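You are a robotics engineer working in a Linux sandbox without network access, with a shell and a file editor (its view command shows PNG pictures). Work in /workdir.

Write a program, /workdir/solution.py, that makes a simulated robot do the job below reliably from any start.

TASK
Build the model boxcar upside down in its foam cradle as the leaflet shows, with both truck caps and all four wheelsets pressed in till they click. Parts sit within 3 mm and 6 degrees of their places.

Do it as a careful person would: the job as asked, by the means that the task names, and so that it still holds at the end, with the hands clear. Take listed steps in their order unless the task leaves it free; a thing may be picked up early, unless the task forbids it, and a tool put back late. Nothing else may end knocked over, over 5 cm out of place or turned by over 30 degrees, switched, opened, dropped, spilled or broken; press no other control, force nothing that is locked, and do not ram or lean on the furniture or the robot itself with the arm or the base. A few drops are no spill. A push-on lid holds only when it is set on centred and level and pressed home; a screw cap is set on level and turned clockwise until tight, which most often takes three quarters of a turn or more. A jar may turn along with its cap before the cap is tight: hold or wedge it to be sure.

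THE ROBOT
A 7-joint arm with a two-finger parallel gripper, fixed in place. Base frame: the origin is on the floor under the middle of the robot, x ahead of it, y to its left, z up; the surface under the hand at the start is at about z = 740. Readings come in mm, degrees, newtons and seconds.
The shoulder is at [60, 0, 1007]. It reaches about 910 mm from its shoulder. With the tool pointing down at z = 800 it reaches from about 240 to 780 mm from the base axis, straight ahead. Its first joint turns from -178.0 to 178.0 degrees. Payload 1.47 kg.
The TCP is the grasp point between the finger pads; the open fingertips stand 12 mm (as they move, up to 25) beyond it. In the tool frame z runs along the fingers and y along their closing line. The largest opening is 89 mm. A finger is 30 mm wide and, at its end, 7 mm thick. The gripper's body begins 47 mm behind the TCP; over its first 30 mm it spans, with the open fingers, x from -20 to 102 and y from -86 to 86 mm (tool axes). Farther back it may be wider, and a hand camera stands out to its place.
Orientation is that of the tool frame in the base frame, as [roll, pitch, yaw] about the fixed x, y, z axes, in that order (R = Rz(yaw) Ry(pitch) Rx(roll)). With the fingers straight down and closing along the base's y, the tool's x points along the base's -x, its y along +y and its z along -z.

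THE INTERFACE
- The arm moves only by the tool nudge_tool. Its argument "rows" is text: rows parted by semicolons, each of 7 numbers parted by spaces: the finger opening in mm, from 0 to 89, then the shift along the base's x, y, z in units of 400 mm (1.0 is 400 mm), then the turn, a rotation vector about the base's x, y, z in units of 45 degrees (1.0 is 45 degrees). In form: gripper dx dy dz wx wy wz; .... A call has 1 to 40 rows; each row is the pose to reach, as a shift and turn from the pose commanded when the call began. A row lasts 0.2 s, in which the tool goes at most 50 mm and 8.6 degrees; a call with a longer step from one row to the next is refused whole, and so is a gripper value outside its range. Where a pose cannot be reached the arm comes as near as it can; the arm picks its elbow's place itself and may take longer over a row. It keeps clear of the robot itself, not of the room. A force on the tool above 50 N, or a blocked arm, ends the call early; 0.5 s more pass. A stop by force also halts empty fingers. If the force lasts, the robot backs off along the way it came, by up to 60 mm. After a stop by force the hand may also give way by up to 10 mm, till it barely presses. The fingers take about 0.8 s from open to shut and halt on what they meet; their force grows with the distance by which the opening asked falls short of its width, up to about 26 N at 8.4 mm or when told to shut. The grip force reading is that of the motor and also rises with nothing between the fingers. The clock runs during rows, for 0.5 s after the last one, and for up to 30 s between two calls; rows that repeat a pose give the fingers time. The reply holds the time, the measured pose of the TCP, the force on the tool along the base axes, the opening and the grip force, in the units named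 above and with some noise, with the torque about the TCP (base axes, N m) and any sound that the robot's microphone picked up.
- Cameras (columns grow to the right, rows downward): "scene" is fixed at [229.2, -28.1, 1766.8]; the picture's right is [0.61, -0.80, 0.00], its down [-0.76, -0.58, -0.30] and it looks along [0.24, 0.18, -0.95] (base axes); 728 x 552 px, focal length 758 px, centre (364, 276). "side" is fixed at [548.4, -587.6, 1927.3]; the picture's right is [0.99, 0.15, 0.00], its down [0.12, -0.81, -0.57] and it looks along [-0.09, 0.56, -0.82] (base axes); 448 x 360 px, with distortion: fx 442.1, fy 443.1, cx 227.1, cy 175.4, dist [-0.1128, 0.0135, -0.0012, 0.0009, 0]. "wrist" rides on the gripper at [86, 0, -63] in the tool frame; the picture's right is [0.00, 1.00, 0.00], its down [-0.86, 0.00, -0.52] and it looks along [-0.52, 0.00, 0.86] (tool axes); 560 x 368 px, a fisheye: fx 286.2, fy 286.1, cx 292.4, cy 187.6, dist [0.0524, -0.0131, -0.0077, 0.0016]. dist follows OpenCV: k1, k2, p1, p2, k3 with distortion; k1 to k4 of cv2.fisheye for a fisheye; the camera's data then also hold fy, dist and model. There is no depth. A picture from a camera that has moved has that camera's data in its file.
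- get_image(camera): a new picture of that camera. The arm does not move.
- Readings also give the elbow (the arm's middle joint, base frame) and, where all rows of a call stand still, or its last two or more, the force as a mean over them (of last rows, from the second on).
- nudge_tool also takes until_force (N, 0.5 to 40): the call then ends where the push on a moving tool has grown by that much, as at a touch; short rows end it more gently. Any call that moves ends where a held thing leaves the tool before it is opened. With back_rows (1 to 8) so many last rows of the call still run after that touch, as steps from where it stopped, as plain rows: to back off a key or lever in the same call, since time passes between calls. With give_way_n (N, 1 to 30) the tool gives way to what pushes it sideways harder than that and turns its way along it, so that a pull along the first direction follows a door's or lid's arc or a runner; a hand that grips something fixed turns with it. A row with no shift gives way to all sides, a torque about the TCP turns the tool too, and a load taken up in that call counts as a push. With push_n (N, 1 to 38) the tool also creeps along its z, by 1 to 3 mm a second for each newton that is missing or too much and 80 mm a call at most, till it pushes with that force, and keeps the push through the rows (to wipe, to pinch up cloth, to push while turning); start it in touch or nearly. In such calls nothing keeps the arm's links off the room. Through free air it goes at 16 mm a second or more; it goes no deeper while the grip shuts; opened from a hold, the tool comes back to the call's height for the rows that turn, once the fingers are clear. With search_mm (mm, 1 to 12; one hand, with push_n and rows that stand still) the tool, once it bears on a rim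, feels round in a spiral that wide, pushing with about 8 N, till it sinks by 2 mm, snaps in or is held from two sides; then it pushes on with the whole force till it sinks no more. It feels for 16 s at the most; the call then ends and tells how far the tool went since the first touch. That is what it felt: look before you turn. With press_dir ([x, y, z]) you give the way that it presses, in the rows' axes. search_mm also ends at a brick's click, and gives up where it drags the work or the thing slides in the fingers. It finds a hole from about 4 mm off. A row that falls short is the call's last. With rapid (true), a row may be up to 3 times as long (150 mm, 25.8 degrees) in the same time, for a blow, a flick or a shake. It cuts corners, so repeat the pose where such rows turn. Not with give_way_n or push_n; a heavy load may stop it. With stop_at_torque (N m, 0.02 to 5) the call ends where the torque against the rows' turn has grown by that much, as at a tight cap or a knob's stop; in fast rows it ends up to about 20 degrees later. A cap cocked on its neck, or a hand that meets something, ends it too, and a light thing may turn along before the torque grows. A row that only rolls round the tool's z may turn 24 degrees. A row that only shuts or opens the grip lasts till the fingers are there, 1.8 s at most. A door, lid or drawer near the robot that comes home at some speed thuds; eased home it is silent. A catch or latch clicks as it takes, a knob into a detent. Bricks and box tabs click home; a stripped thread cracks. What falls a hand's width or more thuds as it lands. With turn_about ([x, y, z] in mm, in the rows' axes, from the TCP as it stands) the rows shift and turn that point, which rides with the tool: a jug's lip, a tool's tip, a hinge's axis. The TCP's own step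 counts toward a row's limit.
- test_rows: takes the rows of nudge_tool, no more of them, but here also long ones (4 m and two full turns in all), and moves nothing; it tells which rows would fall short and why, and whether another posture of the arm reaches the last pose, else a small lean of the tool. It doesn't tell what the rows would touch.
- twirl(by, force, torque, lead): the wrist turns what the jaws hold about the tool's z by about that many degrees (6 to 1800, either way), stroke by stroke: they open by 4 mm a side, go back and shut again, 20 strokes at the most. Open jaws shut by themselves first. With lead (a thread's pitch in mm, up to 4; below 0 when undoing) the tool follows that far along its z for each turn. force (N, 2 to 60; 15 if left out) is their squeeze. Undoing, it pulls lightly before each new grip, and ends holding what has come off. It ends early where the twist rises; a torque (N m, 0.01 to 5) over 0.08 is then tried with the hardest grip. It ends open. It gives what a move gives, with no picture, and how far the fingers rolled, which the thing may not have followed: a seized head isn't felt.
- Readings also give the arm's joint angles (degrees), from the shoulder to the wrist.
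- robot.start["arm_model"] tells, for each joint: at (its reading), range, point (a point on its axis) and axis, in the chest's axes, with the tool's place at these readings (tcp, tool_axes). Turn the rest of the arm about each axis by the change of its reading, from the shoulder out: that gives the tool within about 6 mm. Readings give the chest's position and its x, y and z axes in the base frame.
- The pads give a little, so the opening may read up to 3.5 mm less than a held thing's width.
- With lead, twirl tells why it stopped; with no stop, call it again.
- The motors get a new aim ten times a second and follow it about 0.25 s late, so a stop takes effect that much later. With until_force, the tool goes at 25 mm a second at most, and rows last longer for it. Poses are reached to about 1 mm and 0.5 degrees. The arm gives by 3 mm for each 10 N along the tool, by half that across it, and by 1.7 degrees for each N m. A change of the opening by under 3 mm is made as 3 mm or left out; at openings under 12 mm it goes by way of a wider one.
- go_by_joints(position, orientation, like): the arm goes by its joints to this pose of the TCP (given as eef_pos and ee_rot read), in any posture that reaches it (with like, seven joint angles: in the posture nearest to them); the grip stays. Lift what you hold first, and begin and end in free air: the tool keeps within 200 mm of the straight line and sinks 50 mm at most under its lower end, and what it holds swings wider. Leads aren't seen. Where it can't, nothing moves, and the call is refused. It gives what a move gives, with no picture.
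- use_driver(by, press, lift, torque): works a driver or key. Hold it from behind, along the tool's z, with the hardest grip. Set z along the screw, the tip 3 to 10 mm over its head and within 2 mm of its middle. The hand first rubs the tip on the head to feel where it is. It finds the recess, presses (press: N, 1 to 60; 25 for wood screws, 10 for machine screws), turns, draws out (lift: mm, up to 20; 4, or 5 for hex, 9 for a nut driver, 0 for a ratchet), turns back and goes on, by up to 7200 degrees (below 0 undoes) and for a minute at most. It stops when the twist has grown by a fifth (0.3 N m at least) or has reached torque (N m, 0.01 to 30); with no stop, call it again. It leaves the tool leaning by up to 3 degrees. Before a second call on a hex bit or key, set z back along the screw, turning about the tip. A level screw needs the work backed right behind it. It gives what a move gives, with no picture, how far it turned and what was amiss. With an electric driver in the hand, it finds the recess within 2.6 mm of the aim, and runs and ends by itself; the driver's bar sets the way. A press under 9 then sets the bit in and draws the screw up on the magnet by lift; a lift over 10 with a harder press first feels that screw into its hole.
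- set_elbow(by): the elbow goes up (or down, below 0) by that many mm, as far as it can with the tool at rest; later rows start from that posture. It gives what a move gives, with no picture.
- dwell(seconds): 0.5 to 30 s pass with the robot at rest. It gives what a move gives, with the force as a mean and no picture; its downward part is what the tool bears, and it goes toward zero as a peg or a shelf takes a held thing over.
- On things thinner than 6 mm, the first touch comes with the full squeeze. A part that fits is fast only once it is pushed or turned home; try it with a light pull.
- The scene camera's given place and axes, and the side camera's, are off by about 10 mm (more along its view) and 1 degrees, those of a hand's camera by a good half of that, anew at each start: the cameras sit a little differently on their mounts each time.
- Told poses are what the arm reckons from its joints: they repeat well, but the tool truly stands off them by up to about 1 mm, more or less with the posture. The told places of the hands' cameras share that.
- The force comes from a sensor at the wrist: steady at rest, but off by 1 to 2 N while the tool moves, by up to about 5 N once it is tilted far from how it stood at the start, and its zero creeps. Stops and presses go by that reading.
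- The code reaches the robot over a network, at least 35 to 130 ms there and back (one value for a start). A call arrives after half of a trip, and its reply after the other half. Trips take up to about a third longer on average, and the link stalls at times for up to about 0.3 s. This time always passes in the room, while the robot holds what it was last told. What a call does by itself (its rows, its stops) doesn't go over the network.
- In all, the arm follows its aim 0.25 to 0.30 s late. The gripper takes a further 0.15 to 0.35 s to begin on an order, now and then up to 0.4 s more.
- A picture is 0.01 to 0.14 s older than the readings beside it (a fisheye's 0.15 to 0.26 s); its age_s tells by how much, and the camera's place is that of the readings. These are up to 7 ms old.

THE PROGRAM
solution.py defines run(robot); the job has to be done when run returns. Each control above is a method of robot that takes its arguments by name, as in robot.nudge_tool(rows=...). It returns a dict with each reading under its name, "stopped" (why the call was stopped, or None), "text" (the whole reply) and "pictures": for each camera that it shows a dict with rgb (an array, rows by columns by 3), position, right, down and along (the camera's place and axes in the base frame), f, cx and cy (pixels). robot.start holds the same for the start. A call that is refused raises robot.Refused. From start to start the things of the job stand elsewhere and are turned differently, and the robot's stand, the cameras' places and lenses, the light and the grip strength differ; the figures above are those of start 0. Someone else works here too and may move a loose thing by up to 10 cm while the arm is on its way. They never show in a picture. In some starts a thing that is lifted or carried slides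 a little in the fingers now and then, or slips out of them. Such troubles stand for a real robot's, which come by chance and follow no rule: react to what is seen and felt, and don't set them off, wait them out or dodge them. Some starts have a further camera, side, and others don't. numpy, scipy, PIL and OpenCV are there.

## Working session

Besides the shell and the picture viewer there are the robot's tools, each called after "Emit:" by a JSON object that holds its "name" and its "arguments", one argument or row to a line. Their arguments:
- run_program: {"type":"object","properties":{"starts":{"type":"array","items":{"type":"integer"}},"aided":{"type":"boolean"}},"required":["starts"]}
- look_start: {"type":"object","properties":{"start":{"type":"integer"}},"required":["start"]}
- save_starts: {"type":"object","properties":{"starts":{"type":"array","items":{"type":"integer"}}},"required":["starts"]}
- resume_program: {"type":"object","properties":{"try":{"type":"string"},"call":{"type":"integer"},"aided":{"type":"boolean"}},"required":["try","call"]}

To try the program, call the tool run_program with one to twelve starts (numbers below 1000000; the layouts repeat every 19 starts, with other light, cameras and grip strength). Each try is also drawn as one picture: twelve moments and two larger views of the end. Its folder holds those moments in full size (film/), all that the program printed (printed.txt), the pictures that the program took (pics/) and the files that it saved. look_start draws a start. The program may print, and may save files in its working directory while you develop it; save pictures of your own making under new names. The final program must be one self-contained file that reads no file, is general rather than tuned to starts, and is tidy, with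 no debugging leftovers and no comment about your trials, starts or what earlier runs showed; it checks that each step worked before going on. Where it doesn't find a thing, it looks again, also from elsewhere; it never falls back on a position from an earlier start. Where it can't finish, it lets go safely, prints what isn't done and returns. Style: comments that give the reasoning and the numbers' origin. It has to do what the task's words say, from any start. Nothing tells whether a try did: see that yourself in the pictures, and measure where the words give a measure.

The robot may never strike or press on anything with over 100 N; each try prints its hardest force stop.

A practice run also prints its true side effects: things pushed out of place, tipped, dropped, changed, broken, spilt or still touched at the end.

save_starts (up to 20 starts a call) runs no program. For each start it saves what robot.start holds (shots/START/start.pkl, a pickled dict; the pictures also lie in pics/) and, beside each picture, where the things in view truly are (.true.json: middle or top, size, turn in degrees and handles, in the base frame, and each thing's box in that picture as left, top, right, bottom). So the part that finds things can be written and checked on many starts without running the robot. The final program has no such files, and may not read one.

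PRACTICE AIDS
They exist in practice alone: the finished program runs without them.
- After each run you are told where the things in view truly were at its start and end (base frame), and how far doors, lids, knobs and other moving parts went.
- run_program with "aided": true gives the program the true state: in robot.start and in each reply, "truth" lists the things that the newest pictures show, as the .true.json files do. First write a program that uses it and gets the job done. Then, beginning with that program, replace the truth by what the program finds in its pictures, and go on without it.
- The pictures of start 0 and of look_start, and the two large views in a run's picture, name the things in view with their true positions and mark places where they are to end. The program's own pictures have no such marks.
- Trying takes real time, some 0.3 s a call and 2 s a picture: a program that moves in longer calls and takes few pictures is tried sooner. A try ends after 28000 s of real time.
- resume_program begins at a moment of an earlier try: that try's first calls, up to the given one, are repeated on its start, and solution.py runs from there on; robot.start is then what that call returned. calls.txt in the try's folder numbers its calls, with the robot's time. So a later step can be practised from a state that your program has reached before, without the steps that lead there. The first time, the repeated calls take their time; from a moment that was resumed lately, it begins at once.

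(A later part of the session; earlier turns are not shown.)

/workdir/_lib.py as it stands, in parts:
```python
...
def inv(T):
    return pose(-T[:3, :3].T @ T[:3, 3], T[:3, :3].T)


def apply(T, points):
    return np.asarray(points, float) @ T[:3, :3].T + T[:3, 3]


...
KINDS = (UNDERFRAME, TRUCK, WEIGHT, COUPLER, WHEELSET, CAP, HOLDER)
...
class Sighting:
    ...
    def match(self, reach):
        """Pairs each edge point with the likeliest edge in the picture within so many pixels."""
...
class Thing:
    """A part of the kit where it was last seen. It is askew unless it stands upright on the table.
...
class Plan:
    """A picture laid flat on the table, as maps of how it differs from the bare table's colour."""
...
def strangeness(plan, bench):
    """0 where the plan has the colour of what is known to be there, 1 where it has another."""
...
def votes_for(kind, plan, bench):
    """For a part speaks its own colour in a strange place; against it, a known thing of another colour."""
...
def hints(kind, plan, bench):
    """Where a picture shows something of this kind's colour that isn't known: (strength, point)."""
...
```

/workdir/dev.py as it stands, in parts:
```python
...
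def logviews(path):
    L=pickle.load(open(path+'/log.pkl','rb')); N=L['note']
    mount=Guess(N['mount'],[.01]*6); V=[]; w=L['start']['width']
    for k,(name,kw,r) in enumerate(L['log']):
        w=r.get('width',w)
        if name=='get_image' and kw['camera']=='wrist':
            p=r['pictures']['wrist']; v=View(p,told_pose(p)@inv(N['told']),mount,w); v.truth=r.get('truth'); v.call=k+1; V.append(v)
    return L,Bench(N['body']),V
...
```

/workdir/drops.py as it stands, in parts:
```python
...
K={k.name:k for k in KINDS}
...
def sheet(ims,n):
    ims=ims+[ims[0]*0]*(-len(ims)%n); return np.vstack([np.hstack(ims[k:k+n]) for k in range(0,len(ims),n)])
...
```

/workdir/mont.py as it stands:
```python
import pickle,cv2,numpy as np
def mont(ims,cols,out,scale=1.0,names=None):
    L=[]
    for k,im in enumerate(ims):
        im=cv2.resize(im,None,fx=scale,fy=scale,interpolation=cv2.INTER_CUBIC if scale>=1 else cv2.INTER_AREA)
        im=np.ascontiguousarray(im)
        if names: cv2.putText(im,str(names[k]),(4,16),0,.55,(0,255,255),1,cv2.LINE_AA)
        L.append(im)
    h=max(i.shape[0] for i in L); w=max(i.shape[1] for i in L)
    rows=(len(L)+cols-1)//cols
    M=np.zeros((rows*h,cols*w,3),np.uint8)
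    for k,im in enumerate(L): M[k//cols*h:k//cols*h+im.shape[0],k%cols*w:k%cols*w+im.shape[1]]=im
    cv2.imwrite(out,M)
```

View /workdir/v/a.png

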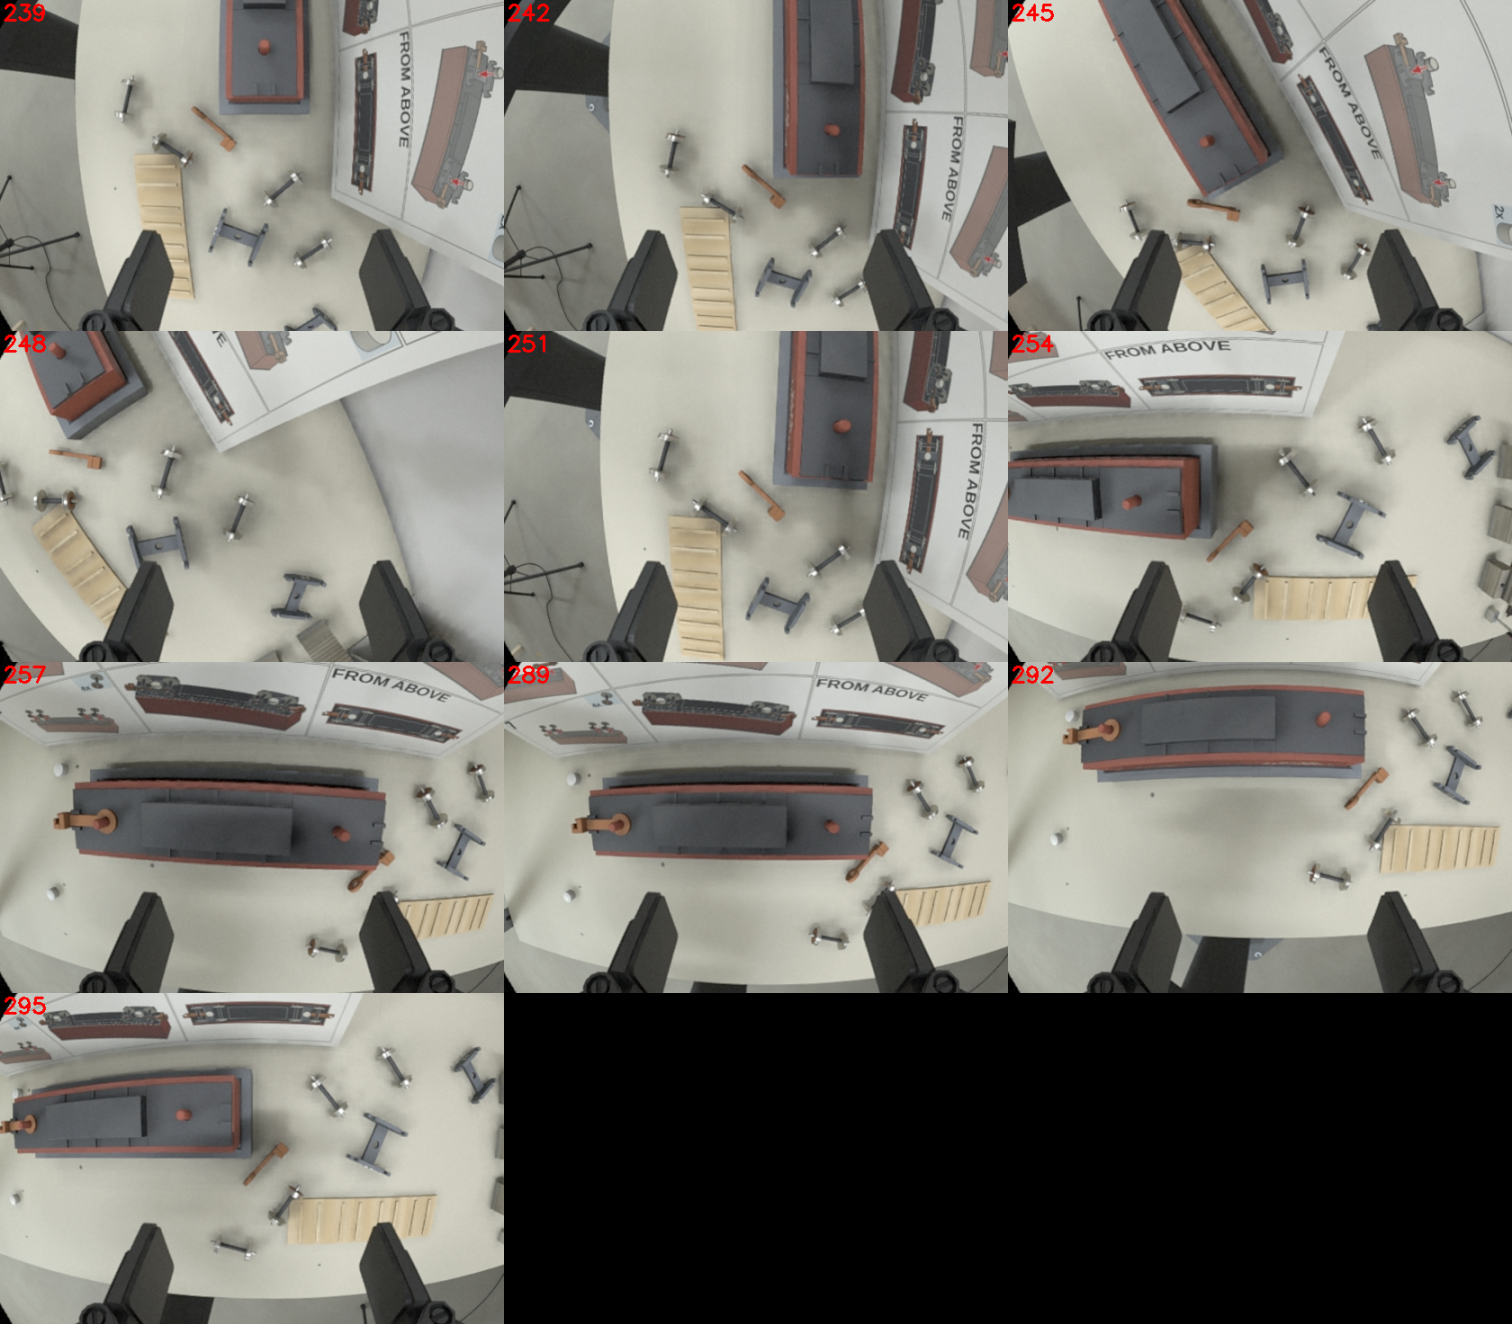

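```bash
cd /workdir && cat src/h_find.py
```

```text
# ---------------------------------------------------------------- finding things

def ramp(values, low, high):
    return np.clip((values - low) / (high - low), 0, 1)


def grid_of(xs, ys):
    return np.dstack(np.broadcast_arrays(xs[None, :], ys[:, None], 0.0))


def plan_view(view, image, points):
    """A picture's values at a grid of points, and which of them the picture shows."""
    local = apply(inv(view.camera()), points)
    uv = view.project(local).astype(np.float32)
    shown = view.framed(uv) & (unit(local)[..., 2] > 0.4)
    return cv2.remap(image, uv, None, cv2.INTER_LINEAR), shown


def redness(view):
    """0 on the table, the cradle and paper, 1 on the body's paint, whatever the colour cast."""
    r, g = view.rgb[..., 0] + 10, view.rgb[..., 1] + 10
    excess = (r - g) / (r + g)
    return ramp(excess - np.median(excess), 0.08, 0.25).astype(np.float32)


def red_oblong(views, height):
    """Where the views agree best on a red patch of the body's size at this height: (pose, score)."""
    xs, ys, step = np.arange(-300, 900, 4.0), np.arange(-900, 900, 4.0), 4.0
    points = grid_of(xs, ys) + height * UP
    red = sum(np.multiply(*plan_view(view, redness(view), points)) for view in views)
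    around = grid_of(*[np.arange(-38, 39) * step] * 2)
    best = (None, -np.inf)
    for yaw in range(-90, 90, 5):
        x, y, _ = np.moveaxis(abs(around @ spin("z", yaw)), -1, 0)
        inside = (x < 114) & (y < 28)
        rim = (x < 134) & (y < 48) & ~inside
        scores = cv2.filter2D(red, -1, inside / inside.sum() - rim / rim.sum(), borderType=cv2.BORDER_CONSTANT)
        if scores.max() > best[1]:
            best = (pose(points.reshape(-1, 3)[scores.argmax()], spin("z", yaw)), scores.max())
    return best


def body_in(view, near):
    """The body's pose as this one view has it, or None. It is first fitted to the red alone."""
    T, score = red_oblong([view], near[2, 3])
    if score < 0.4 or norm(T[:3, 3] - near[:3, 3]) > 90:
        return None
    T = T @ flat(yaw=180 * round(wrap(yaw_of(near) - yaw_of(T)) / 180))
    guess = Guess(T, [30, 30, 12, 0.6, 0.6, 10])
    in_red = copy.copy(view)
    in_red.tones = 60 * redness(view)[..., None]
    fit([Sighting(in_red, BODY, guess)], [guess], (24, 16, 10, 6, 4))
    sighting = Sighting(view, BODY, guess)
    fit([sighting], [guess], (3, 2, 1.5))
    return guess.T if sighting.agreement() > 0.5 else None


def calibrate(found, mount, near):
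    """Fits the camera's mount and the body's pose, at its height, to (view, body in the camera's frame)s."""
    body = Guess(near, [30, 30, 0.001, 0.001, 0.001, 10])
    for view, seen in found:
        # Each view starts where it matches. Its slack is then drawn in to what the arm may be off by.
        view.slack = Guess(np.eye(4), [0.4, 0.4, 0.4, 0.05, 0.05, 0.05])
        view.slack.T = inv(view.tool) @ body.T @ inv(seen) @ inv(mount.T)
    sightings = [Sighting(view, BODY, body) for view, _ in found]
    fit(sightings, [body, mount] + [view.slack for view, _ in found], (2, 2, 2, 1.5, 1.5))
    return body.T


def hidden(points, eye, blocks):
    """Which points have one of the blocks between themselves and the eye."""
    result = np.zeros(points.shape[:-1], bool)
    for middle, *halves in blocks:
        to_block = np.linalg.inv(halves).astype(np.float32)
        start = (eye - middle).astype(np.float32) @ to_block
        run = (points - eye).astype(np.float32) @ to_block + 1e-9
        t0, t1 = (-1 - start) / run, (1 - start) / run
        result |= np.maximum(np.minimum(t0, t1).max(-1), 0) < np.minimum(np.maximum(t0, t1).min(-1), 1)
    return result


def fingers_in(view):
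    return placed(view.tool, [bounds(s) for s in finger_screen(round(view.opening)).blanks])


def line_score(view, points, along):
    """How well each point lies on an edge of the picture that runs in its direction: 0 to 1."""
    tensor, shown = plan_view(view, view.tensor, points)
    normals = unit(view.pixels(points + along) - view.pixels(points))[..., ::-1] * [1, -1]
    return shown * sharpness(tensor, normals, 2) ** 6


SWELL = np.array([[1.0], [1.015], [1.07], [1.05]])  # takes in the cradle's dark rim


def find_leaflet(views, bench):
    """The leaflet's foot, and whether it has no rival. At each of its lower corners three straight edges meet."""
    corners, merits, cradle = [], [], placed(bench.frame, CRADLE * SWELL)
    for side in SIDES:
        spots = grid_of(side * np.arange(60, 360, 2.0), np.arange(42, 130, 2.0)).reshape(-1, 3)
        scores = 1.0
        for way, length in (((-side, 0, 0), 70), ((0, 1, 0), 110), (LEAFLET_LEAN[:3, 2], 150)):
            points = apply(bench.frame, spots[:, None] + np.outer(np.linspace(4, length, 16), way))
            scores *= 0.1 + sum(line_score(view, points, bench.frame[:3, :3] @ way)
                                * ~hidden(points + UP, view.camera()[:3, 3], cradle) for view in views).mean(1)
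        best = np.argsort(scores)[-500:]
        corners.append(spots[best])
        merits.append(scores[best])
    spans = corners[1][None] - corners[0][:, None]
    pairs = np.outer(*merits) * (abs(norm(spans) - LEAFLET_WIDTH) < 3)
    left, right = np.unravel_index(pairs.argmax(), pairs.shape)
    rival = pairs[norm(corners[0] - corners[0][left]) > 15].max()
    middle, (x, y, _) = (corners[0][left] + corners[1][right]) / 2, spans[left, right]
    return bench.frame @ flat(*middle, np.degrees(np.arctan2(y, x))), pairs.max() > 2 * rival


class Plan:
    """A picture laid flat on the table, as maps of how it differs from the bare table's colour."""

    STEP, HEIGHT = 1.5, 6.0

    def __init__(self, view, bench):
        self.view, self.yaw, eye = view, yaw_of(bench.frame), view.camera()[:3, 3]
        x, y, z = apply(inv(bench.frame), eye)
        xs, ys = (np.arange(max(low - 12, at - 1.3 * z), min(high + 12, at + 1.3 * z), self.STEP)
                  for at, low, high in zip((x, y), TABLE_LOW, TABLE_HIGH))
        self.points = apply(bench.frame, grid_of(xs, ys) + self.HEIGHT * UP)
        logs, shown = plan_view(view, np.log(cv2.GaussianBlur(view.rgb, (0, 0), 0.7) + 6), self.points)
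        shown &= unit(eye - self.points)[..., 2] > 0.6
        shown[shown] = ~hidden(self.points[shown], eye, fingers_in(view))
        self.framed = shown.copy()
        fixed = np.vstack([placed(bench.frame, np.vstack([CRADLE * SWELL, FURNITURE])), bench.leaflet_blocks()])
        shown[shown] = ~hidden(self.points[shown], eye, fixed)
        self.shown, self.open = shown, shown.copy()
        # The table's edge and the cradle's rim are dark lines like an axle, so no part is sought on them.
        off_cradle = (abs(apply(inv(bench.frame), self.points)[..., :2]) > (132, 47)).any(-1)
        self.inner = bench.over_table(self.points, 6) & off_cradle
        r, g, b = np.moveaxis(logs, -1, 0)
        tints = np.dstack([g, r - g, b - (r + g) / 2])
        # The table's own colour: first its median, then a local mean over what is near that median.
        table = shown & bench.over_table(self.points, 3)
        usual = np.median(tints[table], axis=0) if table.any() else np.zeros(3)
        bare = (table & (abs(tints - usual) < (0.8, 0.05, 0.06)).all(-1)).astype(np.float32)[..., None]
        sums = cv2.GaussianBlur(np.dstack([tints * bare, bare]), (0, 0), 8)
        self.tints = tints - (sums[..., :3] + 0.01 * usual) / (sums[..., 3:] + 0.01)
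        light, red, blue = np.moveaxis(self.tints, -1, 0)
        # The table is cream, so grey and white are bluer than it, rust is redder and wood is yellower.
        # The ramps lie between the tints of the parts and those of shadows on the table.
        grey, dark = ramp(blue, 0.05, 0.12), ramp(-light, 0.2, 0.7)
        self.maps = {UNDERFRAME: grey * dark,
                     TRUCK: grey * ramp(-light, 0.1, 0.4),
                     WEIGHT: ramp(blue, 0.03, 0.09) * ramp(light, -0.9, -0.5),
                     CAP: ramp(blue, 0.02, 0.08) * ramp(light, -0.25, 0.05),
                     COUPLER: ramp(red, 0.17, 0.3) * ramp(-light, 0.1, 0.3),
                     WHEELSET: dark * ramp(-red, -0.25, -0.15),
                     HOLDER: ramp(-blue, 0.08, 0.15) * ramp(light, -0.6, -0.3)}

    def shows(self, points, steepness):
        """Which spots of the table are in the picture, seen from at least so steeply above (a sine)."""
        corner = self.points[0, 0]
        j, i, _ = np.moveaxis(np.round((points - corner) @ spin("z", self.yaw) / self.STEP).astype(int), -1, 0)
        inside = (i >= 0) & (i < self.shown.shape[0]) & (j >= 0) & (j < self.shown.shape[1])
        steep = unit(self.view.camera()[:3, 3] - points)[..., 2] > steepness
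        return inside & steep & self.shown[i * inside, j * inside]

    def worth(self, thing):
        """How far this picture is to be trusted on a thing: all of it in view, from above and near."""
        ray = self.view.camera()[:3, 3] - thing.middle()
        whole = self.shows(apply(thing.T, thing.kind.shape.corners), 0).mean()
        return whole * unit(ray)[2] ** 0.5 * (200 / max(norm(ray), 200)) ** 0.3

    def strike_out(self, thing):
        """Takes a thing that has been recognised out of the maps."""
        blocks, eye = thing.blocks(), self.view.camera()[:3, 3]
        blocks[:, 1:] += 2 * unit(blocks[:, 1:])
        near = norm(self.points - thing.middle()) < norm(thing.kind.high - thing.kind.low)
        self.open[near] &= ~hidden(2 * self.points[near] - eye, eye, blocks)  # sight lines run on to the table

    def seeds(self, kind):
        """Poses where the kind's outline from above matches its map best, with scores up to 1."""
        values = (self.maps[kind] * self.open).astype(np.float32)
        yaws = np.arange(0, kind.period or 1, 4 if kind in (UNDERFRAME, HOLDER) else 10)
        scores = np.array([cv2.filter2D(values, -1, stencil(kind, yaw), borderType=cv2.BORDER_CONSTANT)
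                           for yaw in yaws])
        best = scores.max(0) * self.inner
        for _ in range(2 * kind.count + 2):
            at = np.unravel_index(best.argmax(), best.shape)
            if best[at] < 0.25:
                return
            yaw = self.yaw + yaws[scores[:, at[0], at[1]].argmax()]
            yield flat(*self.points[at] - self.HEIGHT * UP, yaw) @ flat(-kind.middle[0], 0, -kind.low[2]), best[at]
            best[norm(self.points - self.points[at]) < 14] = 0


@functools.lru_cache(None)
def stencil(kind, yaw):
    """Weights that add up what lies within a part's outline from above and take off its rim."""
    reach = int(norm((kind.high - kind.middle)[:2]) / Plan.STEP) + 5
    points = grid_of(*[np.arange(-reach, reach + 1) * Plan.STEP] * 2) @ spin("z", yaw) + kind.middle - 50 * UP
    # A wheelset's bright wheels may be of any shade, so only its axle counts.
    solids = kind.shape.solids
    inside, whole = (np.any([s.hides(points.reshape(-1, 3), 1e5 * UP) for s in some], axis=0).reshape(points.shape[:2])
                     for some in (solids[:1] if kind is WHEELSET else solids, solids))
    near, far = (cv2.dilate(mask.astype(np.uint8), cv2.getStructuringElement(cv2.MORPH_ELLIPSE, (n, n))) > 0
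                 for mask, n in ((whole, 3), (inside, 9)))
    rim = far & ~near
    return (inside / inside.sum() - rim / rim.sum()).astype(np.float32)


@functools.lru_cache(None)
def moves_within(x, y, turn):
    return [flat(dx, dy, 0, yaw) for dx in np.arange(-x, x + 1) for dy in np.arange(-y, y + 1)
            for yaw in np.unique(np.linspace(-turn, turn, 5))]


def settle(view, kind, T, level):
    """Fits a part that lies on the table, from about this pose: (pose, agreement of its outline)."""
    # A wheelset may lie with one wheel up on its wooden holder.
    spread = [4, 4, 1.5, 5, 0.01, 10] if kind is WHEELSET else [4, 4, 0.3, 0.01, 0.01, 10]
    sighting, size = Sighting(view, kind.shape, Guess(T, spread)), kind.high - kind.low
    sighting.hunt(moves_within(max(7, size[0] // 14), 6, min(kind.period, 360 / norm(size) * 1.2)))
    # One picture tells the distance only roughly, but the part can't be lower than the table lets it.
    T = sighting.guess.T
    ray = (view.camera() - T)[:3, 3]
    return shifted(T, ray / ray[2] * max(0.0, level - kind.low[2] - T[2, 3])), sighting.agreement()


def fit_in_hand(view, kind, planned, otherwise):
    """The sighting of a held part. The pads set its middle, roll and heading; along them it may have slid."""
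    small, reach = kind in (CAP, WHEELSET), max(8, kind.high[0] // 4)
    guess = Guess(planned, [4, 0.4, 0.3 if small else 1, 0.3, 0.3 if small else 1, 2 if kind is COUPLER else 0.3])
    sighting = Sighting(view, kind.shape, guess, held=True)
    sags = (0,) if small else range(0, 9, 2)
    moves = [flat(x, 0, -z) for x in np.arange(-reach, reach + 0.1, 0.5) for z in sags]
    if kind is COUPLER:  # it is held by its knuckle, 41 mm from the ring, which may have swung down
        moves += [flat(41, 0, 3) @ pose(turn=spin("y", -swing)) @ flat(x - 41, 0, -z - 3)
                  for swing in range(12, 50, 3) for x in range(-5, 6) for z in (0, 2, 4)]
    sighting.hunt(moves, 4)
    # The picture doesn't tell how far away a small part is. A grasp is right to within 2.5 mm along the
    # pads, so a part that seems further out has slid down instead. After a miss it is read otherwise.
    along = (inv(planned) @ guess.T)[0, 3]
    if small and abs(along) > 1.2 and (along > 2.5) != otherwise:
        eye = apply(inv(guess.T), view.mount.T[:3, 3])
        guess.T = guess.prior = guess.T @ pose(eye * -along / eye[0])
    return sighting


def spot(plan, bench):
    """The loose things that one picture shows."""
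    view, things = plan.view, []
    for kind in KINDS:
        for T, match in plan.seeds(kind):
            # A coupler's two ends look much alike from afar.
            ends = [T, T @ flat(2 * kind.middle[0], yaw=180)] if kind is COUPLER else [T]
            T, agreement = max((settle(view, kind, end, bench.level) for end in ends), key=lambda result: result[1])
            thing = Thing(kind, T, agreement * min(1.0, match / 0.6))
            if thing.score > 0.45 and bench.over_table(thing.middle(), -5):
                sure = thing.score > 0.65
                thing.score *= plan.worth(thing)
                if sure and kind is not HOLDER:
                    plan.strike_out(thing)
                if thing.score > 0.25:
                    things.append(thing)
    return things


def notice(view, bench):
    """Brings what is known of the loose things up to date with a picture."""
    plan = Plan(view, bench)
    new = spot(plan, bench)
    bench.unseen[plan.shows(bench.cells, 0.75)] = 0
    old = [t for t in bench.things if not (t.fitted or t.askew)]
    for thing in old[:]:
        twins = [t for t in new if t.kind is thing.kind and norm(t.middle() - thing.middle()) < 12]
        twin = max(twins, key=lambda t: t.score, default=None)
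        if twin:
            new.remove(twin)
            if twin.score > 0.8 * thing.score:
                thing.T, thing.score = twin.T, twin.score
        elif plan.shows(apply(thing.T, thing.kind.shape.corners), 0.75).all():
            if settle(view, thing.kind, thing.T, bench.level)[1] < 0.6 or thing.score < 0.5:
                old.remove(thing)
    kept = [t for t in bench.things if t.askew]
    for thing in sorted(old + new, key=lambda t: (-t.score * t.kind.bulk() ** 0.15)):
        if not any(thing.overlaps(other) for other in kept):
            kept.append(thing)
    bench.things = [t for t in bench.things if t.fitted] + kept
    return plan
```

```bash
cd /workdir && cat > t_379.py <<'E'
from dev import *
from drops import sheet
L,bench,V=logviews(sys.argv[1]); N=L['note']; bench.leaflet=N['leaflet']
calls=eval(sys.argv[2]); K={k.name:k for k in KINDS}; kind=K[sys.argv[3]]
h=[h for h in N['hunts'] if h[0]>=calls[0]][0]
bench.things=[Thing(K[a],b,c,fitted=d) for a,b,c,d in h[6]]
print([(a[:5],apply(inv(bench.frame),b[:3,3]).round().tolist(),round(c,2),d) for a,b,c,d in h[6]])
ims=[]
for v in V:
    if v.call in calls:
        p=Plan(v,bench)
        print(v.call,[(round(float(s),2),apply(inv(bench.frame),q).round().tolist()) for s,q in hints(kind,p,bench)])
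        g=lambda x:np.dstack([np.clip(x,0,255).astype('uint8')]*3)
        ims+= [cv2.resize(a,(500,400)) for a in (g(255*strangeness(p,bench)),g(255*p.maps[kind]),g(128+128*votes_for(kind,p,bench)))]
cv2.imwrite('v/a.png',sheet(ims,3))
E
python t_379.py runs/053_start379 "[239,242,245,248]" coupler
```

```text
[('steel', [0.0, -0.0, 64.0], 1.0, True), ('under', [0.0, -0.0, 64.0], 1.0, True), ('coupl', [-80.0, 0.0, 68.0], 1.0, True), ('wheel', [250.0, -110.0, 0.0], np.float64(0.61), False), ('truck', [381.0, 59.0, 0.0], np.float64(0.69), False), ('wheel', [196.0, 18.0, 11.0], np.float64(0.78), False), ('wheel', [265.0, 51.0, 11.0], np.float64(0.75), False), ('truck', [249.0, -27.0, 0.0], np.float64(0.66), False), ('wheel', [158.0, -89.0, 11.0], np.float64(0.73), False), ('wheel', [105.0, -137.0, 11.0], np.float64(0.61), False), ('truck', [-217.0, -102.0, -0.0], np.float64(0.79), False), ('truck', [-183.0, 42.0, -0.0], np.float64(0.67), False)]
239 [(0.25, [150.0, -35.0, 6.0]), (0.12, [103.0, 25.0, 68.0]), (0.02, [65.0, -6.0, 68.0]), (0.0, [108.0, -86.0, 6.0])]
242 [(0.27, [151.0, -35.0, 6.0]), (0.22, [11.0, 24.0, 68.0]), (0.17, [102.0, 25.0, 68.0]), (0.04, [70.0, -29.0, 60.0])]
245 [(0.28, [149.0, -37.0, 6.0]), (0.15, [81.0, 3.0, 84.0]), (0.04, [-14.0, 29.0, 43.0]), (0.01, [123.0, 29.0, 31.0])]
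248 [(0.51, [101.0, 28.0, 66.0]), (0.26, [149.0, -35.0, 6.0]), (0.16, [105.0, -25.0, 66.0]), (0.02, [63.0, -1.0, 70.0])]
```

View /workdir/v/a.png

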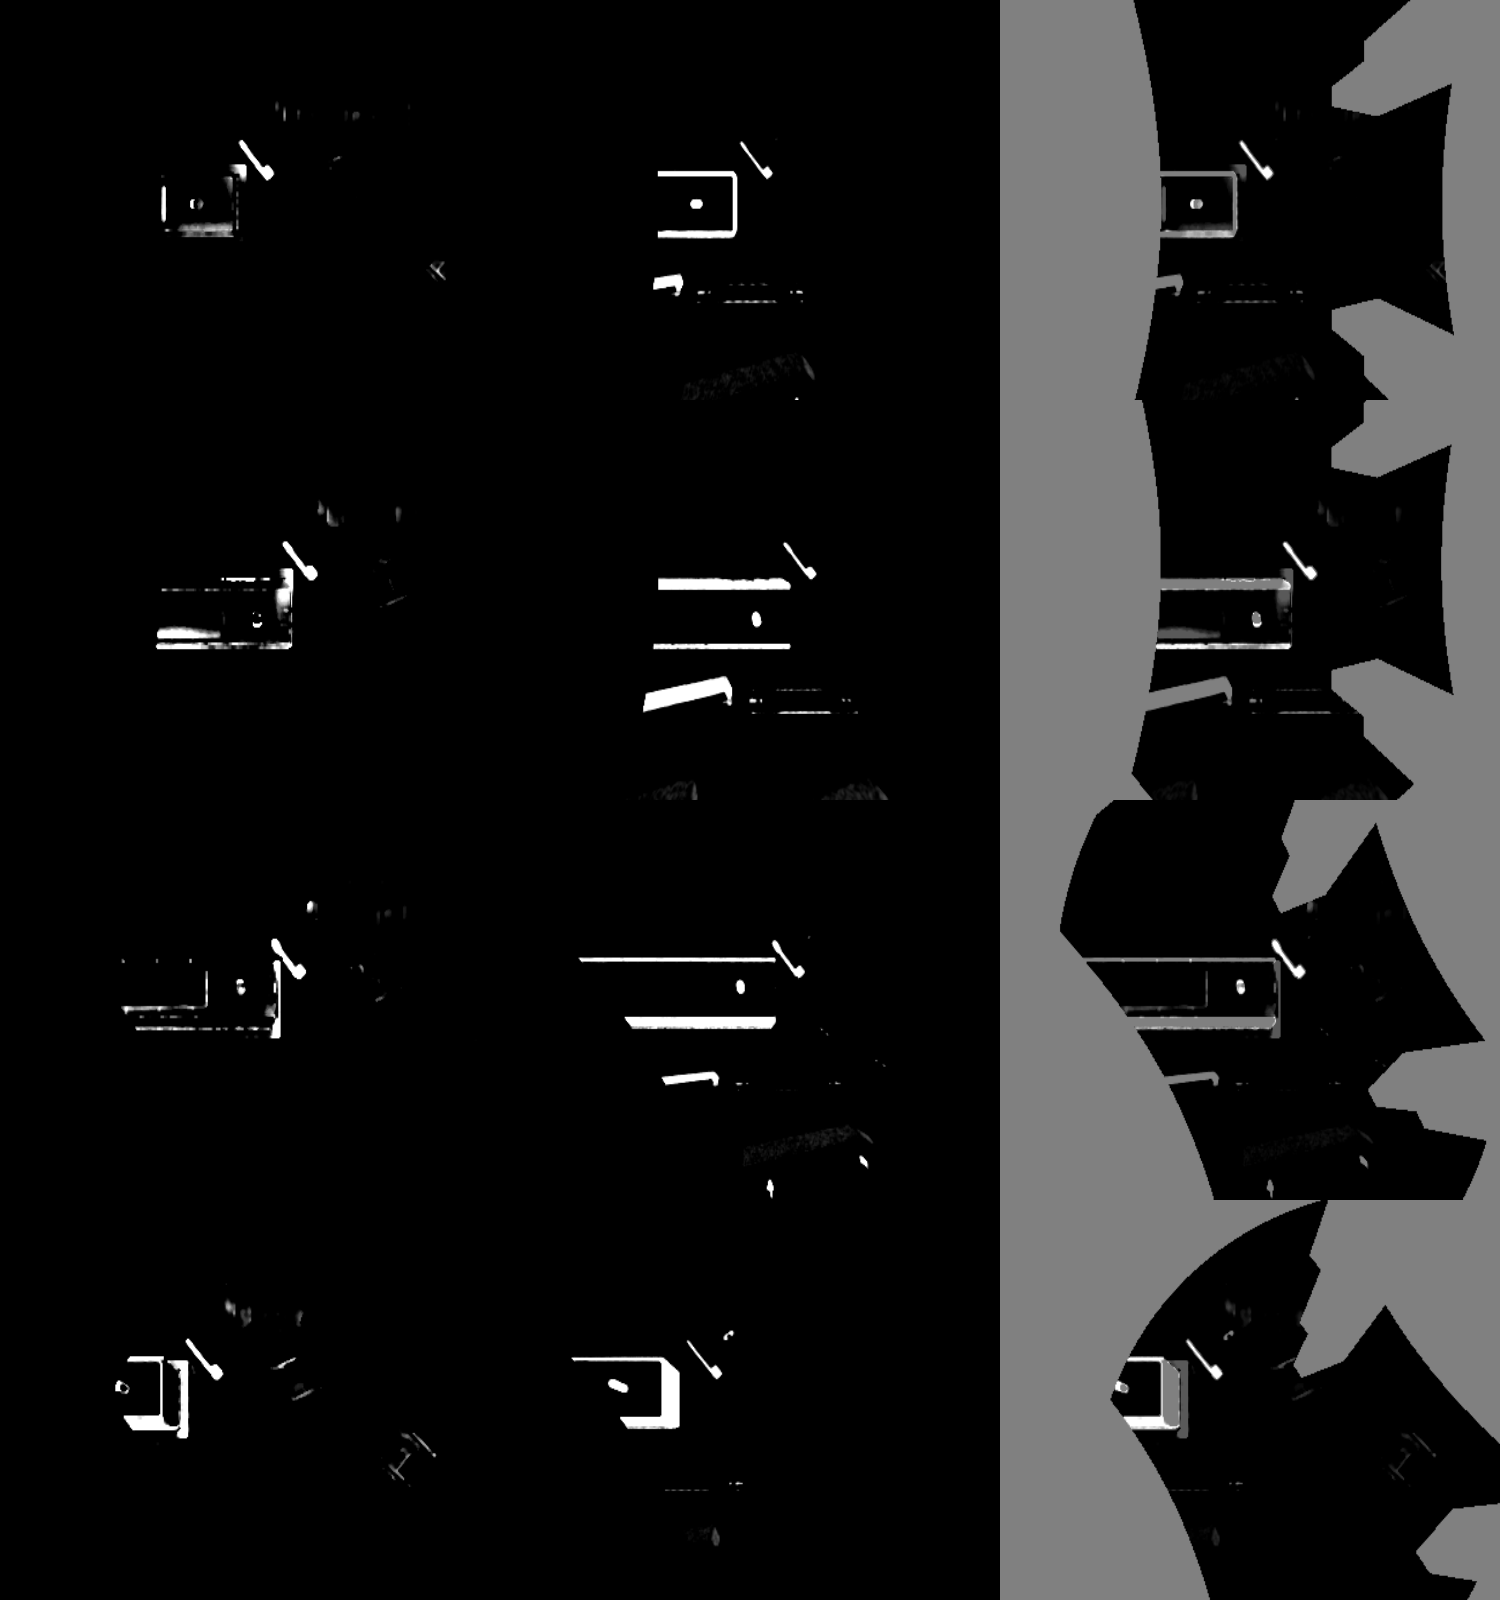

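```bash
cd /workdir && grep -n -E "coupler|LOST|adopt|give up|DROP|truck frame|check|sunk" runs/053_start390/dev.txt | cut -c1-200 | tail -60; ls runs/053_start390 runs/053_start390/film
```

```text
1:40 things [('wheelse', 0.76), ('underfr', 0.68), ('truck f', 0.8), ('truck f', 0.78), ('coupler', 0.79), ('coupler', 0.79), ('wheelse', 0.74), ('wheelse', 0.71), ('wheelse', 0.69), ('steel w', 0.62)
5:48 LOST steel weight [-318.72  -78.88   57.36]
10:63 DROP steel weight [-3. -1. -8.]
11:67 LOST steel weight [ -2.27  -1.52 128.96]
36:164 sunk steel weight 0.54
37:170 check steel weight slack [ 0.33 -1.09 -0.09 -0.13] body 0.94 truck [] [-0.39 -0.18  0.46 -0.08  0.43 -0.16] 0.94
47:203 LOST underframe [-169.44  -70.77   72.46]
54:230 DROP underframe [ 12. -21.  -8.]
55:234 LOST underframe [ 11.55 -21.16 146.66]
75:318 sunk underframe -0.44
76:324 check underframe slack [ 0.19 -0.65 -0.09 -0.08] body 0.96 truck [] [-0.09 -0.46 -0.26  0.32  0.19  0.02] 0.86
77:328 approach coupler w12 turn 180 tilt 0 slide 0 skew 0 moved [-0.02  0.43  0.26  0.   -0.    0.56] agree 0.95 True
86:345 sunk coupler at the left end 4.54
87:351 check coupler at the left end slack [-0.37  0.41 -0.2  -0.04] body 0.97 truck [] [ 0.33  0.18  2.6  -1.06 -0.67 -0.55] 0.81
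88:355 approach coupler w12 turn 180 tilt 0 slide 0 skew 0 moved [-1.08 -0.22  0.19 -0.   -0.    0.17] agree 0.96 True
91:364 DROP coupler at the right end [  1.   6. -28.]
92:368 LOST coupler [132.01   5.59 145.96]
93:372 search coupler [131.32   6.43] [0.85]
94:381 examine coupler [174.  45.   5.] -> [175.  45.   5.] flat 0 [0.51, 0.49] 0.74
95:385 approach coupler w12 turn 180 tilt 0 slide 0 skew 0 moved [ 0.23  0.09 -0.28  0.    0.    0.22] agree 0.96 True
96:391 drag coupler [-12.99  -7.5    0.  ] None [-12.3   -8.25   0.42]
97:396 approach coupler w12 turn 180 tilt 0 slide 0 skew 0 moved [ 1.67 -0.1  -0.   -0.   -0.    0.05] agree 0.97 True
98:402 drag coupler [-12.99  -7.5    0.  ] None [-11.96  -7.98   0.39]
99:408 approach coupler w12 turn 180 tilt 0 slide 0 skew 0 moved [ 6.57 -1.11 -0.   -0.   -0.    0.3 ] agree 0.97 True
100:414 drag coupler [-20.78 -12.     0.  ] None [-20.03 -11.89   0.9 ]
101:419 approach coupler w54.5 turn 90 tilt 0 slide 0 skew 0 moved [ 6.35 -1.3  -0.    0.    0.   -0.53] agree 0.88 True
104:425 LOST coupler [160.76  -5.    52.66]
105:430 search coupler [161.82  -5.17] [0.89]
106:439 examine coupler [173.  21.   5.] -> [173.  22.   5.] flat 0 [0.57, 0.56] 0.79
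107:443 approach coupler w54.5 turn 90 tilt 0 slide 0 skew 0 moved [ 0.76  0.32  0.39  0.    0.   -0.05] agree 0.95 True
108:450 drag coupler [-20.78 -12.     0.  ] None [-20.1  -12.09   0.8 ]
109:455 approach coupler w54.5 turn 90 tilt 0 slide -12 skew 0 moved [ 4.71 -1.89 -0.    0.    0.   -0.07] agree 0.94 True
113:470 approach coupler w12 turn 180 tilt 0 slide 0 skew 0 moved [-0.97  0.16  0.32 -0.   -0.    0.05] agree 0.92 True
120:483 sunk coupler at the right end 0.51
121:489 check coupler at the right end slack [-0.25  0.24 -0.18 -0.04] body 0.92 truck [] [ 0.21 -0.04  0.82  0.15  0.49  0.21] 0.91
122:493 approach truck frame w48 turn 0 tilt 0 slide 0 skew 0 moved [-0.41 -0.31  0.    0.   -0.    0.34] agree 0.86 True
125:501 DROP truck frame at the left end [ 6. -2. -8.]
126:505 LOST truck frame [-73.69  -1.71 142.36]
127:510 search truck frame [-74.45  -1.72] []
128:513 search truck frame [-195.7  -14.4] []
129:517 search truck frame [-61.05 -43.66] []
130:520 search truck frame [-60.58  46.31] []
131:523 search truck frame [-361.12   76.37] []
132:526 search truck frame [300.17   1.92] []
133:536 examine truck frame [-66.  11.  68.] -> [-63.  -3.  78.] askew 10 [0.29, -0.67] 0.66
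134:546 examine truck frame [-63.  -3.  78.] -> [-64.  -3.  79.] askew 11 [0.29, -0.64] 0.69
135:549 approach truck frame pinch w48 tilt 0 incline 0 cost 4 rel 2
139:569 examine truck frame [-180.  -59.    8.] -> [-180.  -58.    8.] flat 0 [0.41, 0.41] 0.74
140:572 approach truck frame w48 turn 0 tilt 0 slide 0 skew 0 moved [ -0.93  -0.9   -0.1   -0.    -0.   179.84] agree 0.88 True
151:592 sunk truck frame at the left end 9.7
158:602 sunk truck frame at the left end 1.92
159:608 check truck frame at the left end slack [ 0.43 -1.4  -0.19 -0.09] body 0.92 truck [] [-0.39  0.02  0.81 -1.73 -2.59 -0.78] 0.75
160:619 examine truck frame [ 402. -165.    8.] -> [ 401. -164.    9.] flat 0 [0.56, 0.56] 0.85
161:623 approach truck frame w48 turn 180 tilt 0 slide -5 skew 0 moved [  0.54   0.63  -0.57   0.     0.   179.76] agree 0.86 True
168:636 sunk truck frame at the right end 0.52
169:642 check truck frame at the right end slack [ 0.43 -1.02 -0.   -0.04] body 0.91 truck [] [ 0.05  0.2  -0.05  0.26 -0.33 -0.22] 0.81
runs/053_start390:
calls.txt
dev.txt
film
film.png
log.pkl
pics
printed.txt
solution.py

runs/053_start390/film:
00_0s.png
01_38s.png
02_100s.png
03_165s.png
04_240s.png
05_337s.png
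06_467s.png
07_646s.png
08_851s.png
09_1057s.png
10_1239s.png
11_1383s.png
```

```bash
cd /workdir && for s in 377 383; do echo == $s; cut -c1-200 runs/053_start$s/dev.txt | sed -n '/DROP under/,$p' | grep -v " search " | head -40; cut -c1-200 runs/053_start$s/dev.txt | grep -c " search "; done
```

```text
== 377
100 DROP underframe [-6.  6. -9.]
104 LOST underframe [ -6.39   5.66 145.16]
131 examine underframe [ 6. 52.  6.] -> [-6. 64. 28.] askew 90 [0.24, -0.41] 0.59
140 examine underframe [-6. 64. 28.] -> [-7. 57. 23.] askew 84 [0.25, -0.26] 0.55
146 drag underframe [-12.99   7.5    0.  ] None [-12.7    7.23  -4.01]
157 examine underframe [-17.  54.  23.] -> [-7. 52. 29.] askew 87 [0.13, -0.2] 0.33
166 examine underframe [-7. 52. 29.] -> [-7. 52. 34.] askew 88 [0.12, -0.24] 0.4
184 examine underframe [-83.  55.   6.] -> [-6. 55. 30.] askew 82 [0.08, -0.3] 0.33
193 examine underframe [87. 49.  6.] -> [-9. 61. 32.] askew 89 [0.13, -0.25] 0.46
202 examine underframe [-9. 61. 32.] -> [-10.  61.  30.] askew 92 [0.15, -0.23] 0.39
243 examine underframe [52. 53.  6.] -> [-31.  42.  58.] askew 120 [0.06, -0.49] 0.51
275 examine underframe [-13.  53.   6.] -> [-7. 47. 52.] askew 135 [0.1, -0.35] 0.62
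284 examine underframe [-7. 47. 52.] -> [-10.  56.  28.] askew 82 [0.08, -0.22] 0.47
284 Traceback (most recent call last):
  File "solution.py", line 2563, in run
    builder.build()
    ~~~~~~~~~~~~~^^
  File "solution.py", line 2273, in build
    self.fit_part(seat)
    ~~~~~~~~~~~~~^^^^^^
  File "solution.py", line 2283, in fit_part
    thing, grasps = picker.next_part(seat.kind, self.over(seat.pose(bench), seat.side, 25))
                    ~~~~~~~~~~~~~~~~^^^^^^^^^^^^^^^^^^^^^^^^^^^^^^^^^^^^^^^^^^^^^^^^^^^^^^^
  File "solution.py", line 2029, in next_part
    raise Trouble(f"no loose {kind.name} was found")
<run_path>.Trouble: no loose underframe was found

34
== 383
192 DROP underframe [ 2.  5. -3.]
196 LOST underframe [  1.2    5.31 151.16]
221 examine underframe [85.  4. 80.] -> [ 0.  3. 77.] askew 134 [0.27, -0.6] 0.74
230 examine underframe [ 0.  3. 77.] -> [ 0.  2. 77.] askew 134 [0.33, -0.62] 0.74
236 drag underframe [23.18  6.21  0.  ] None [22.69  6.65 -6.96]
247 examine underframe [ 8. 17. 77.] -> [33. 50. 39.] askew 104 [0.07, -0.26] 0.51
268 examine underframe [-1. 53.  6.] -> [105.  57.  48.] askew 73 [0.07, -0.15] 0.45
277 examine underframe [91. 52.  6.] -> [ 2. 56. 24.] askew 93 [0.09, -0.25] 0.46
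327 examine underframe [-55.  51.   6.] -> [ 6. 59. 27.] askew 96 [0.13, -0.17] 0.57
336 examine underframe [ 6. 59. 27.] -> [-4. 58. 36.] askew 72 [0.1, -0.23] 0.52
345 examine underframe [-113.   56.    6.] -> [20. 57. 25.] askew 90 [0.12, -0.17] 0.41
354 examine underframe [20. 57. 25.] -> [ 3. 56. 25.] askew 92 [0.08, -0.21] 0.46
379 Traceback (most recent call last):
  File "solution.py", line 2563, in run
    builder.build()
    ~~~~~~~~~~~~~^^
  File "solution.py", line 2273, in build
    self.fit_part(seat)
    ~~~~~~~~~~~~~^^^^^^
  File "solution.py", line 2283, in fit_part
    thing, grasps = picker.next_part(seat.kind, self.over(seat.pose(bench), seat.side, 25))
                    ~~~~~~~~~~~~~~~~^^^^^^^^^^^^^^^^^^^^^^^^^^^^^^^^^^^^^^^^^^^^^^^^^^^^^^^
  File "solution.py", line 2029, in next_part
    raise Trouble(f"no loose {kind.name} was found")
<run_path>.Trouble: no loose underframe was found

36
```

```bash
cd /workdir && python - <<'E'
import glob,re,numpy as np
rows=[]
for f in sorted(glob.glob('runs/0[3-5]*/dev.txt')):
    L=open(f).read().split('\n')
    for i,l in enumerate(L):
        m=re.match(r'(\d+) check (coupler|truck frame|underframe|steel weight).*\[([^\[\]]*)\] ([\d.]+)$',l)
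        if m:
            s=[x for x in L[max(0,i-3):i] if ' sunk ' in x or ' search ' in x]
            if s:
                try: rows.append((m[2],f.split('/')[1],int(m[1]),float(s[-1].split()[-1]),[float(x) for x in m[3].split()],float(m[4])))
                except Exception as e: pass
for k in ('coupler','truck frame','underframe','steel weight'):
    R=[r for r in rows if r[0]==k]
    sh=np.array([r[3] for r in R]); z=np.array([r[4][2] for r in R])
    print(k,len(R),'short pct',np.percentile(sh,[0,1,5,50,95,99,100]).round(2),'z',np.percentile(z,[0,1,5,50,95,99,100]).round(2))
    for r in R:
        if abs(r[3])>2 or abs(r[4][2])>1.9: print('   ',r[1:])
E
```

```text
coupler 266 short pct [0.29 0.36 0.49 1.2  4.35 5.14 5.99] z [-0.1   0.1   0.23  0.72  1.73  3.2   3.75]
    ('031_start223', 237, 2.25, [0.33, 0.17, 1.53, 0.08, 0.88, 0.09], 0.89)
    ('031_start259', 161, 4.36, [0.57, 0.23, 0.92, -0.69, 1.46, -0.7], 0.76)
    ('031_start261', 170, 2.08, [0.28, -0.49, 1.75, -0.03, 0.81, 0.03], 0.89)
    ('031_start266', 170, 2.14, [0.29, -0.18, 0.77, 0.09, 0.65, -0.06], 0.91)
    ('033_start304', 244, 2.48, [0.47, 0.17, 1.24, 0.15, 1.27, -0.09], 0.85)
    ('033_start305', 217, 2.23, [0.25, 0.05, 1.44, -0.25, 0.71, -0.06], 0.89)
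    ('033_start307', 138, 4.44, [0.11, -0.2, 0.61, 0.41, 0.22, 0.71], 0.92)
    ('033_start309', 204, 4.91, [0.65, -0.22, 3.1, 0.9, -0.57, -0.08], 0.72)
    ('036_start301', 160, 4.74, [0.39, 0.02, 2.86, 1.48, -0.33, -0.08], 0.81)
    ('036_start311', 161, 2.4, [0.42, -0.32, 1.33, -0.0, 1.21, 0.39], 0.86)
    ('036_start314', 160, 2.17, [0.17, 0.0, 0.88, 0.02, 0.72, -0.21], 0.91)
    ('036_start316', 168, 4.04, [0.64, -0.39, 0.62, -0.3, 0.67, 0.16], 0.93)
    ('036_start317', 148, 2.23, [0.6, -0.06, 1.44, -0.09, 1.09, 0.33], 0.9)
    ('037_start323', 180, 2.11, [0.54, -0.42, 1.84, -0.29, 0.94, -0.1], 0.9)
    ('037_start324', 174, 4.68, [0.27, 0.19, 1.08, -0.35, 0.83, -0.2], 0.87)
    ('037_start325', 118, 4.47, [0.35, 0.13, 2.81, -1.42, -0.83, -0.21], 0.82)
    ('037_start329', 158, 2.1, [0.44, -0.32, 1.55, -0.14, 0.88, -0.22], 0.87)
    ('037_start330', 187, 2.07, [0.71, -0.26, 1.28, 0.51, 1.25, 0.1], 0.91)
    ('038_start323', 260, 2.21, [0.53, 0.01, 1.8, -0.51, 0.76, 0.01], 0.9)
    ('038_start333', 107, 2.24, [0.36, 0.36, 0.5, 0.07, 0.77, -0.47], 0.9)
    ('038_start333', 134, 2.66, [0.23, -0.11, 0.9, 0.01, 1.1, -0.02], 0.88)
    ('038_start334', 138, 4.95, [0.6, -0.16, 2.36, 0.63, 0.8, 0.1], 0.72)
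    ('038_start335', 199, 5.48, [0.59, 0.25, 0.46, 0.32, 0.76, -0.26], 0.94)
    ('038_start336', 151, 2.18, [0.28, 0.21, 1.23, -0.17, 0.71, 0.14], 0.92)
    ('039_start337', 168, 5.99, [0.58, 0.02, 0.98, 0.59, 0.58, -0.23], 0.92)
    ('039_start344', 167, 3.2, [0.29, 0.12, 0.62, 0.08, 0.56, -0.34], 0.95)
    ('039_start345', 149, 4.1, [0.6, 0.08, 2.15, -1.33, -0.85, -0.26], 0.86)
    ('039_start350', 182, 3.96, [0.43, -0.0, 0.93, -0.32, 0.82, -0.87], 0.9)
    ('040_start347', 144, 4.3, [0.34, -0.13, 3.39, -1.06, -0.32, -0.26], 0.78)
    ('041_start361', 178, 2.08, [0.28, -0.11, 2.1, 0.5, 0.53, -0.3], 0.86)
    ('041_start362', 143, 4.6, [0.6, 0.29, 0.9, -0.71, 1.02, -0.13], 0.72)
    ('041_start363', 122, 4.2, [0.38, 0.13, 2.65, -1.23, -0.94, -0.7], 0.8)
    ('048_start366', 115, 2.24, [0.29, -0.15, 0.83, 0.26, 0.72, 0.25], 0.9)
    ('048_start366', 148, 4.02, [0.74, -0.58, 0.7, -0.16, 0.98, 0.38], 0.93)
    ('048_start369', 131, 2.71, [0.41, 0.13, 1.11, 0.02, 0.87, -0.04], 0.85)
    ('048_start369', 187, 2.08, [0.49, 0.05, 1.2, 0.09, 1.35, 0.19], 0.84)
    ('048_start374', 206, 5.78, [-0.91, -0.42, 1.29, 0.85, -1.57, 3.03], 0.63)
    ('048_start388', 182, 4.77, [0.13, -0.13, 3.75, -1.45, -0.66, -0.71], 0.79)
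    ('051_start380', 179, 2.44, [0.48, 0.09, 1.03, -0.01, 1.0, 0.13], 0.89)
    ('051_start382', 111, 4.24, [0.41, 0.2, 1.51, -0.54, 0.18, -0.53], 0.76)
    ('051_start384', 146, 3.68, [0.64, -0.1, 0.63, 0.12, 0.51, 0.24], 0.93)
    ('051_start386', 119, 2.43, [0.4, -0.25, 0.72, 0.02, 0.12, -0.18], 0.92)
    ('052_start390', 206, 4.09, [0.23, 0.06, 0.74, 0.6, 0.16, -0.08], 0.92)
    ('052_start397', 157, 2.4, [0.51, 0.22, 0.67, -0.47, 1.04, -0.28], 0.89)
    ('052_start398', 162, 4.79, [0.07, -0.22, 3.6, -1.52, -0.89, 0.28], 0.78)
    ('053_start376', 359, 2.16, [0.68, -0.17, 1.05, -0.04, 1.0, 0.34], 0.88)
    ('053_start390', 351, 4.54, [0.33, 0.18, 2.6, -1.06, -0.67, -0.55], 0.81)
truck frame 272 short pct [-3.05 -0.1   0.06  0.43  0.82  1.07  1.92] z [-2.97 -1.2  -0.26  0.35  1.22  1.53  1.73]
    ('031_start259', 242, -3.05, [0.1, 0.05, 0.35, 0.17, 0.02, -0.47], 0.83)
    ('053_start379', 387, -2.72, [-0.23, 0.42, -2.97, 0.22, -0.1, 0.08], 0.81)
underframe 129 short pct [-0.93 -0.85 -0.58  0.07  1.01  2.08  2.51] z [-1.02 -0.96 -0.75 -0.42 -0.17 -0.02  0.02]
    ('031_start261', 115, 2.51, [0.71, -0.32, -0.52, 0.39, 0.12, 0.09], 0.81)
    ('041_start363', 89, 2.17, [0.59, -0.03, -0.33, 0.39, 0.1, 0.25], 0.87)
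steel weight 131 short pct [-0.44 -0.39 -0.14  0.53  1.3   1.59  1.8 ] z [-0.21 -0.16  0.06  0.65  1.52  1.82  1.98]
    ('037_start328', 61, 0.81, [-0.25, 0.41, 1.98, -0.08, 0.87, 0.01], 0.89)
```

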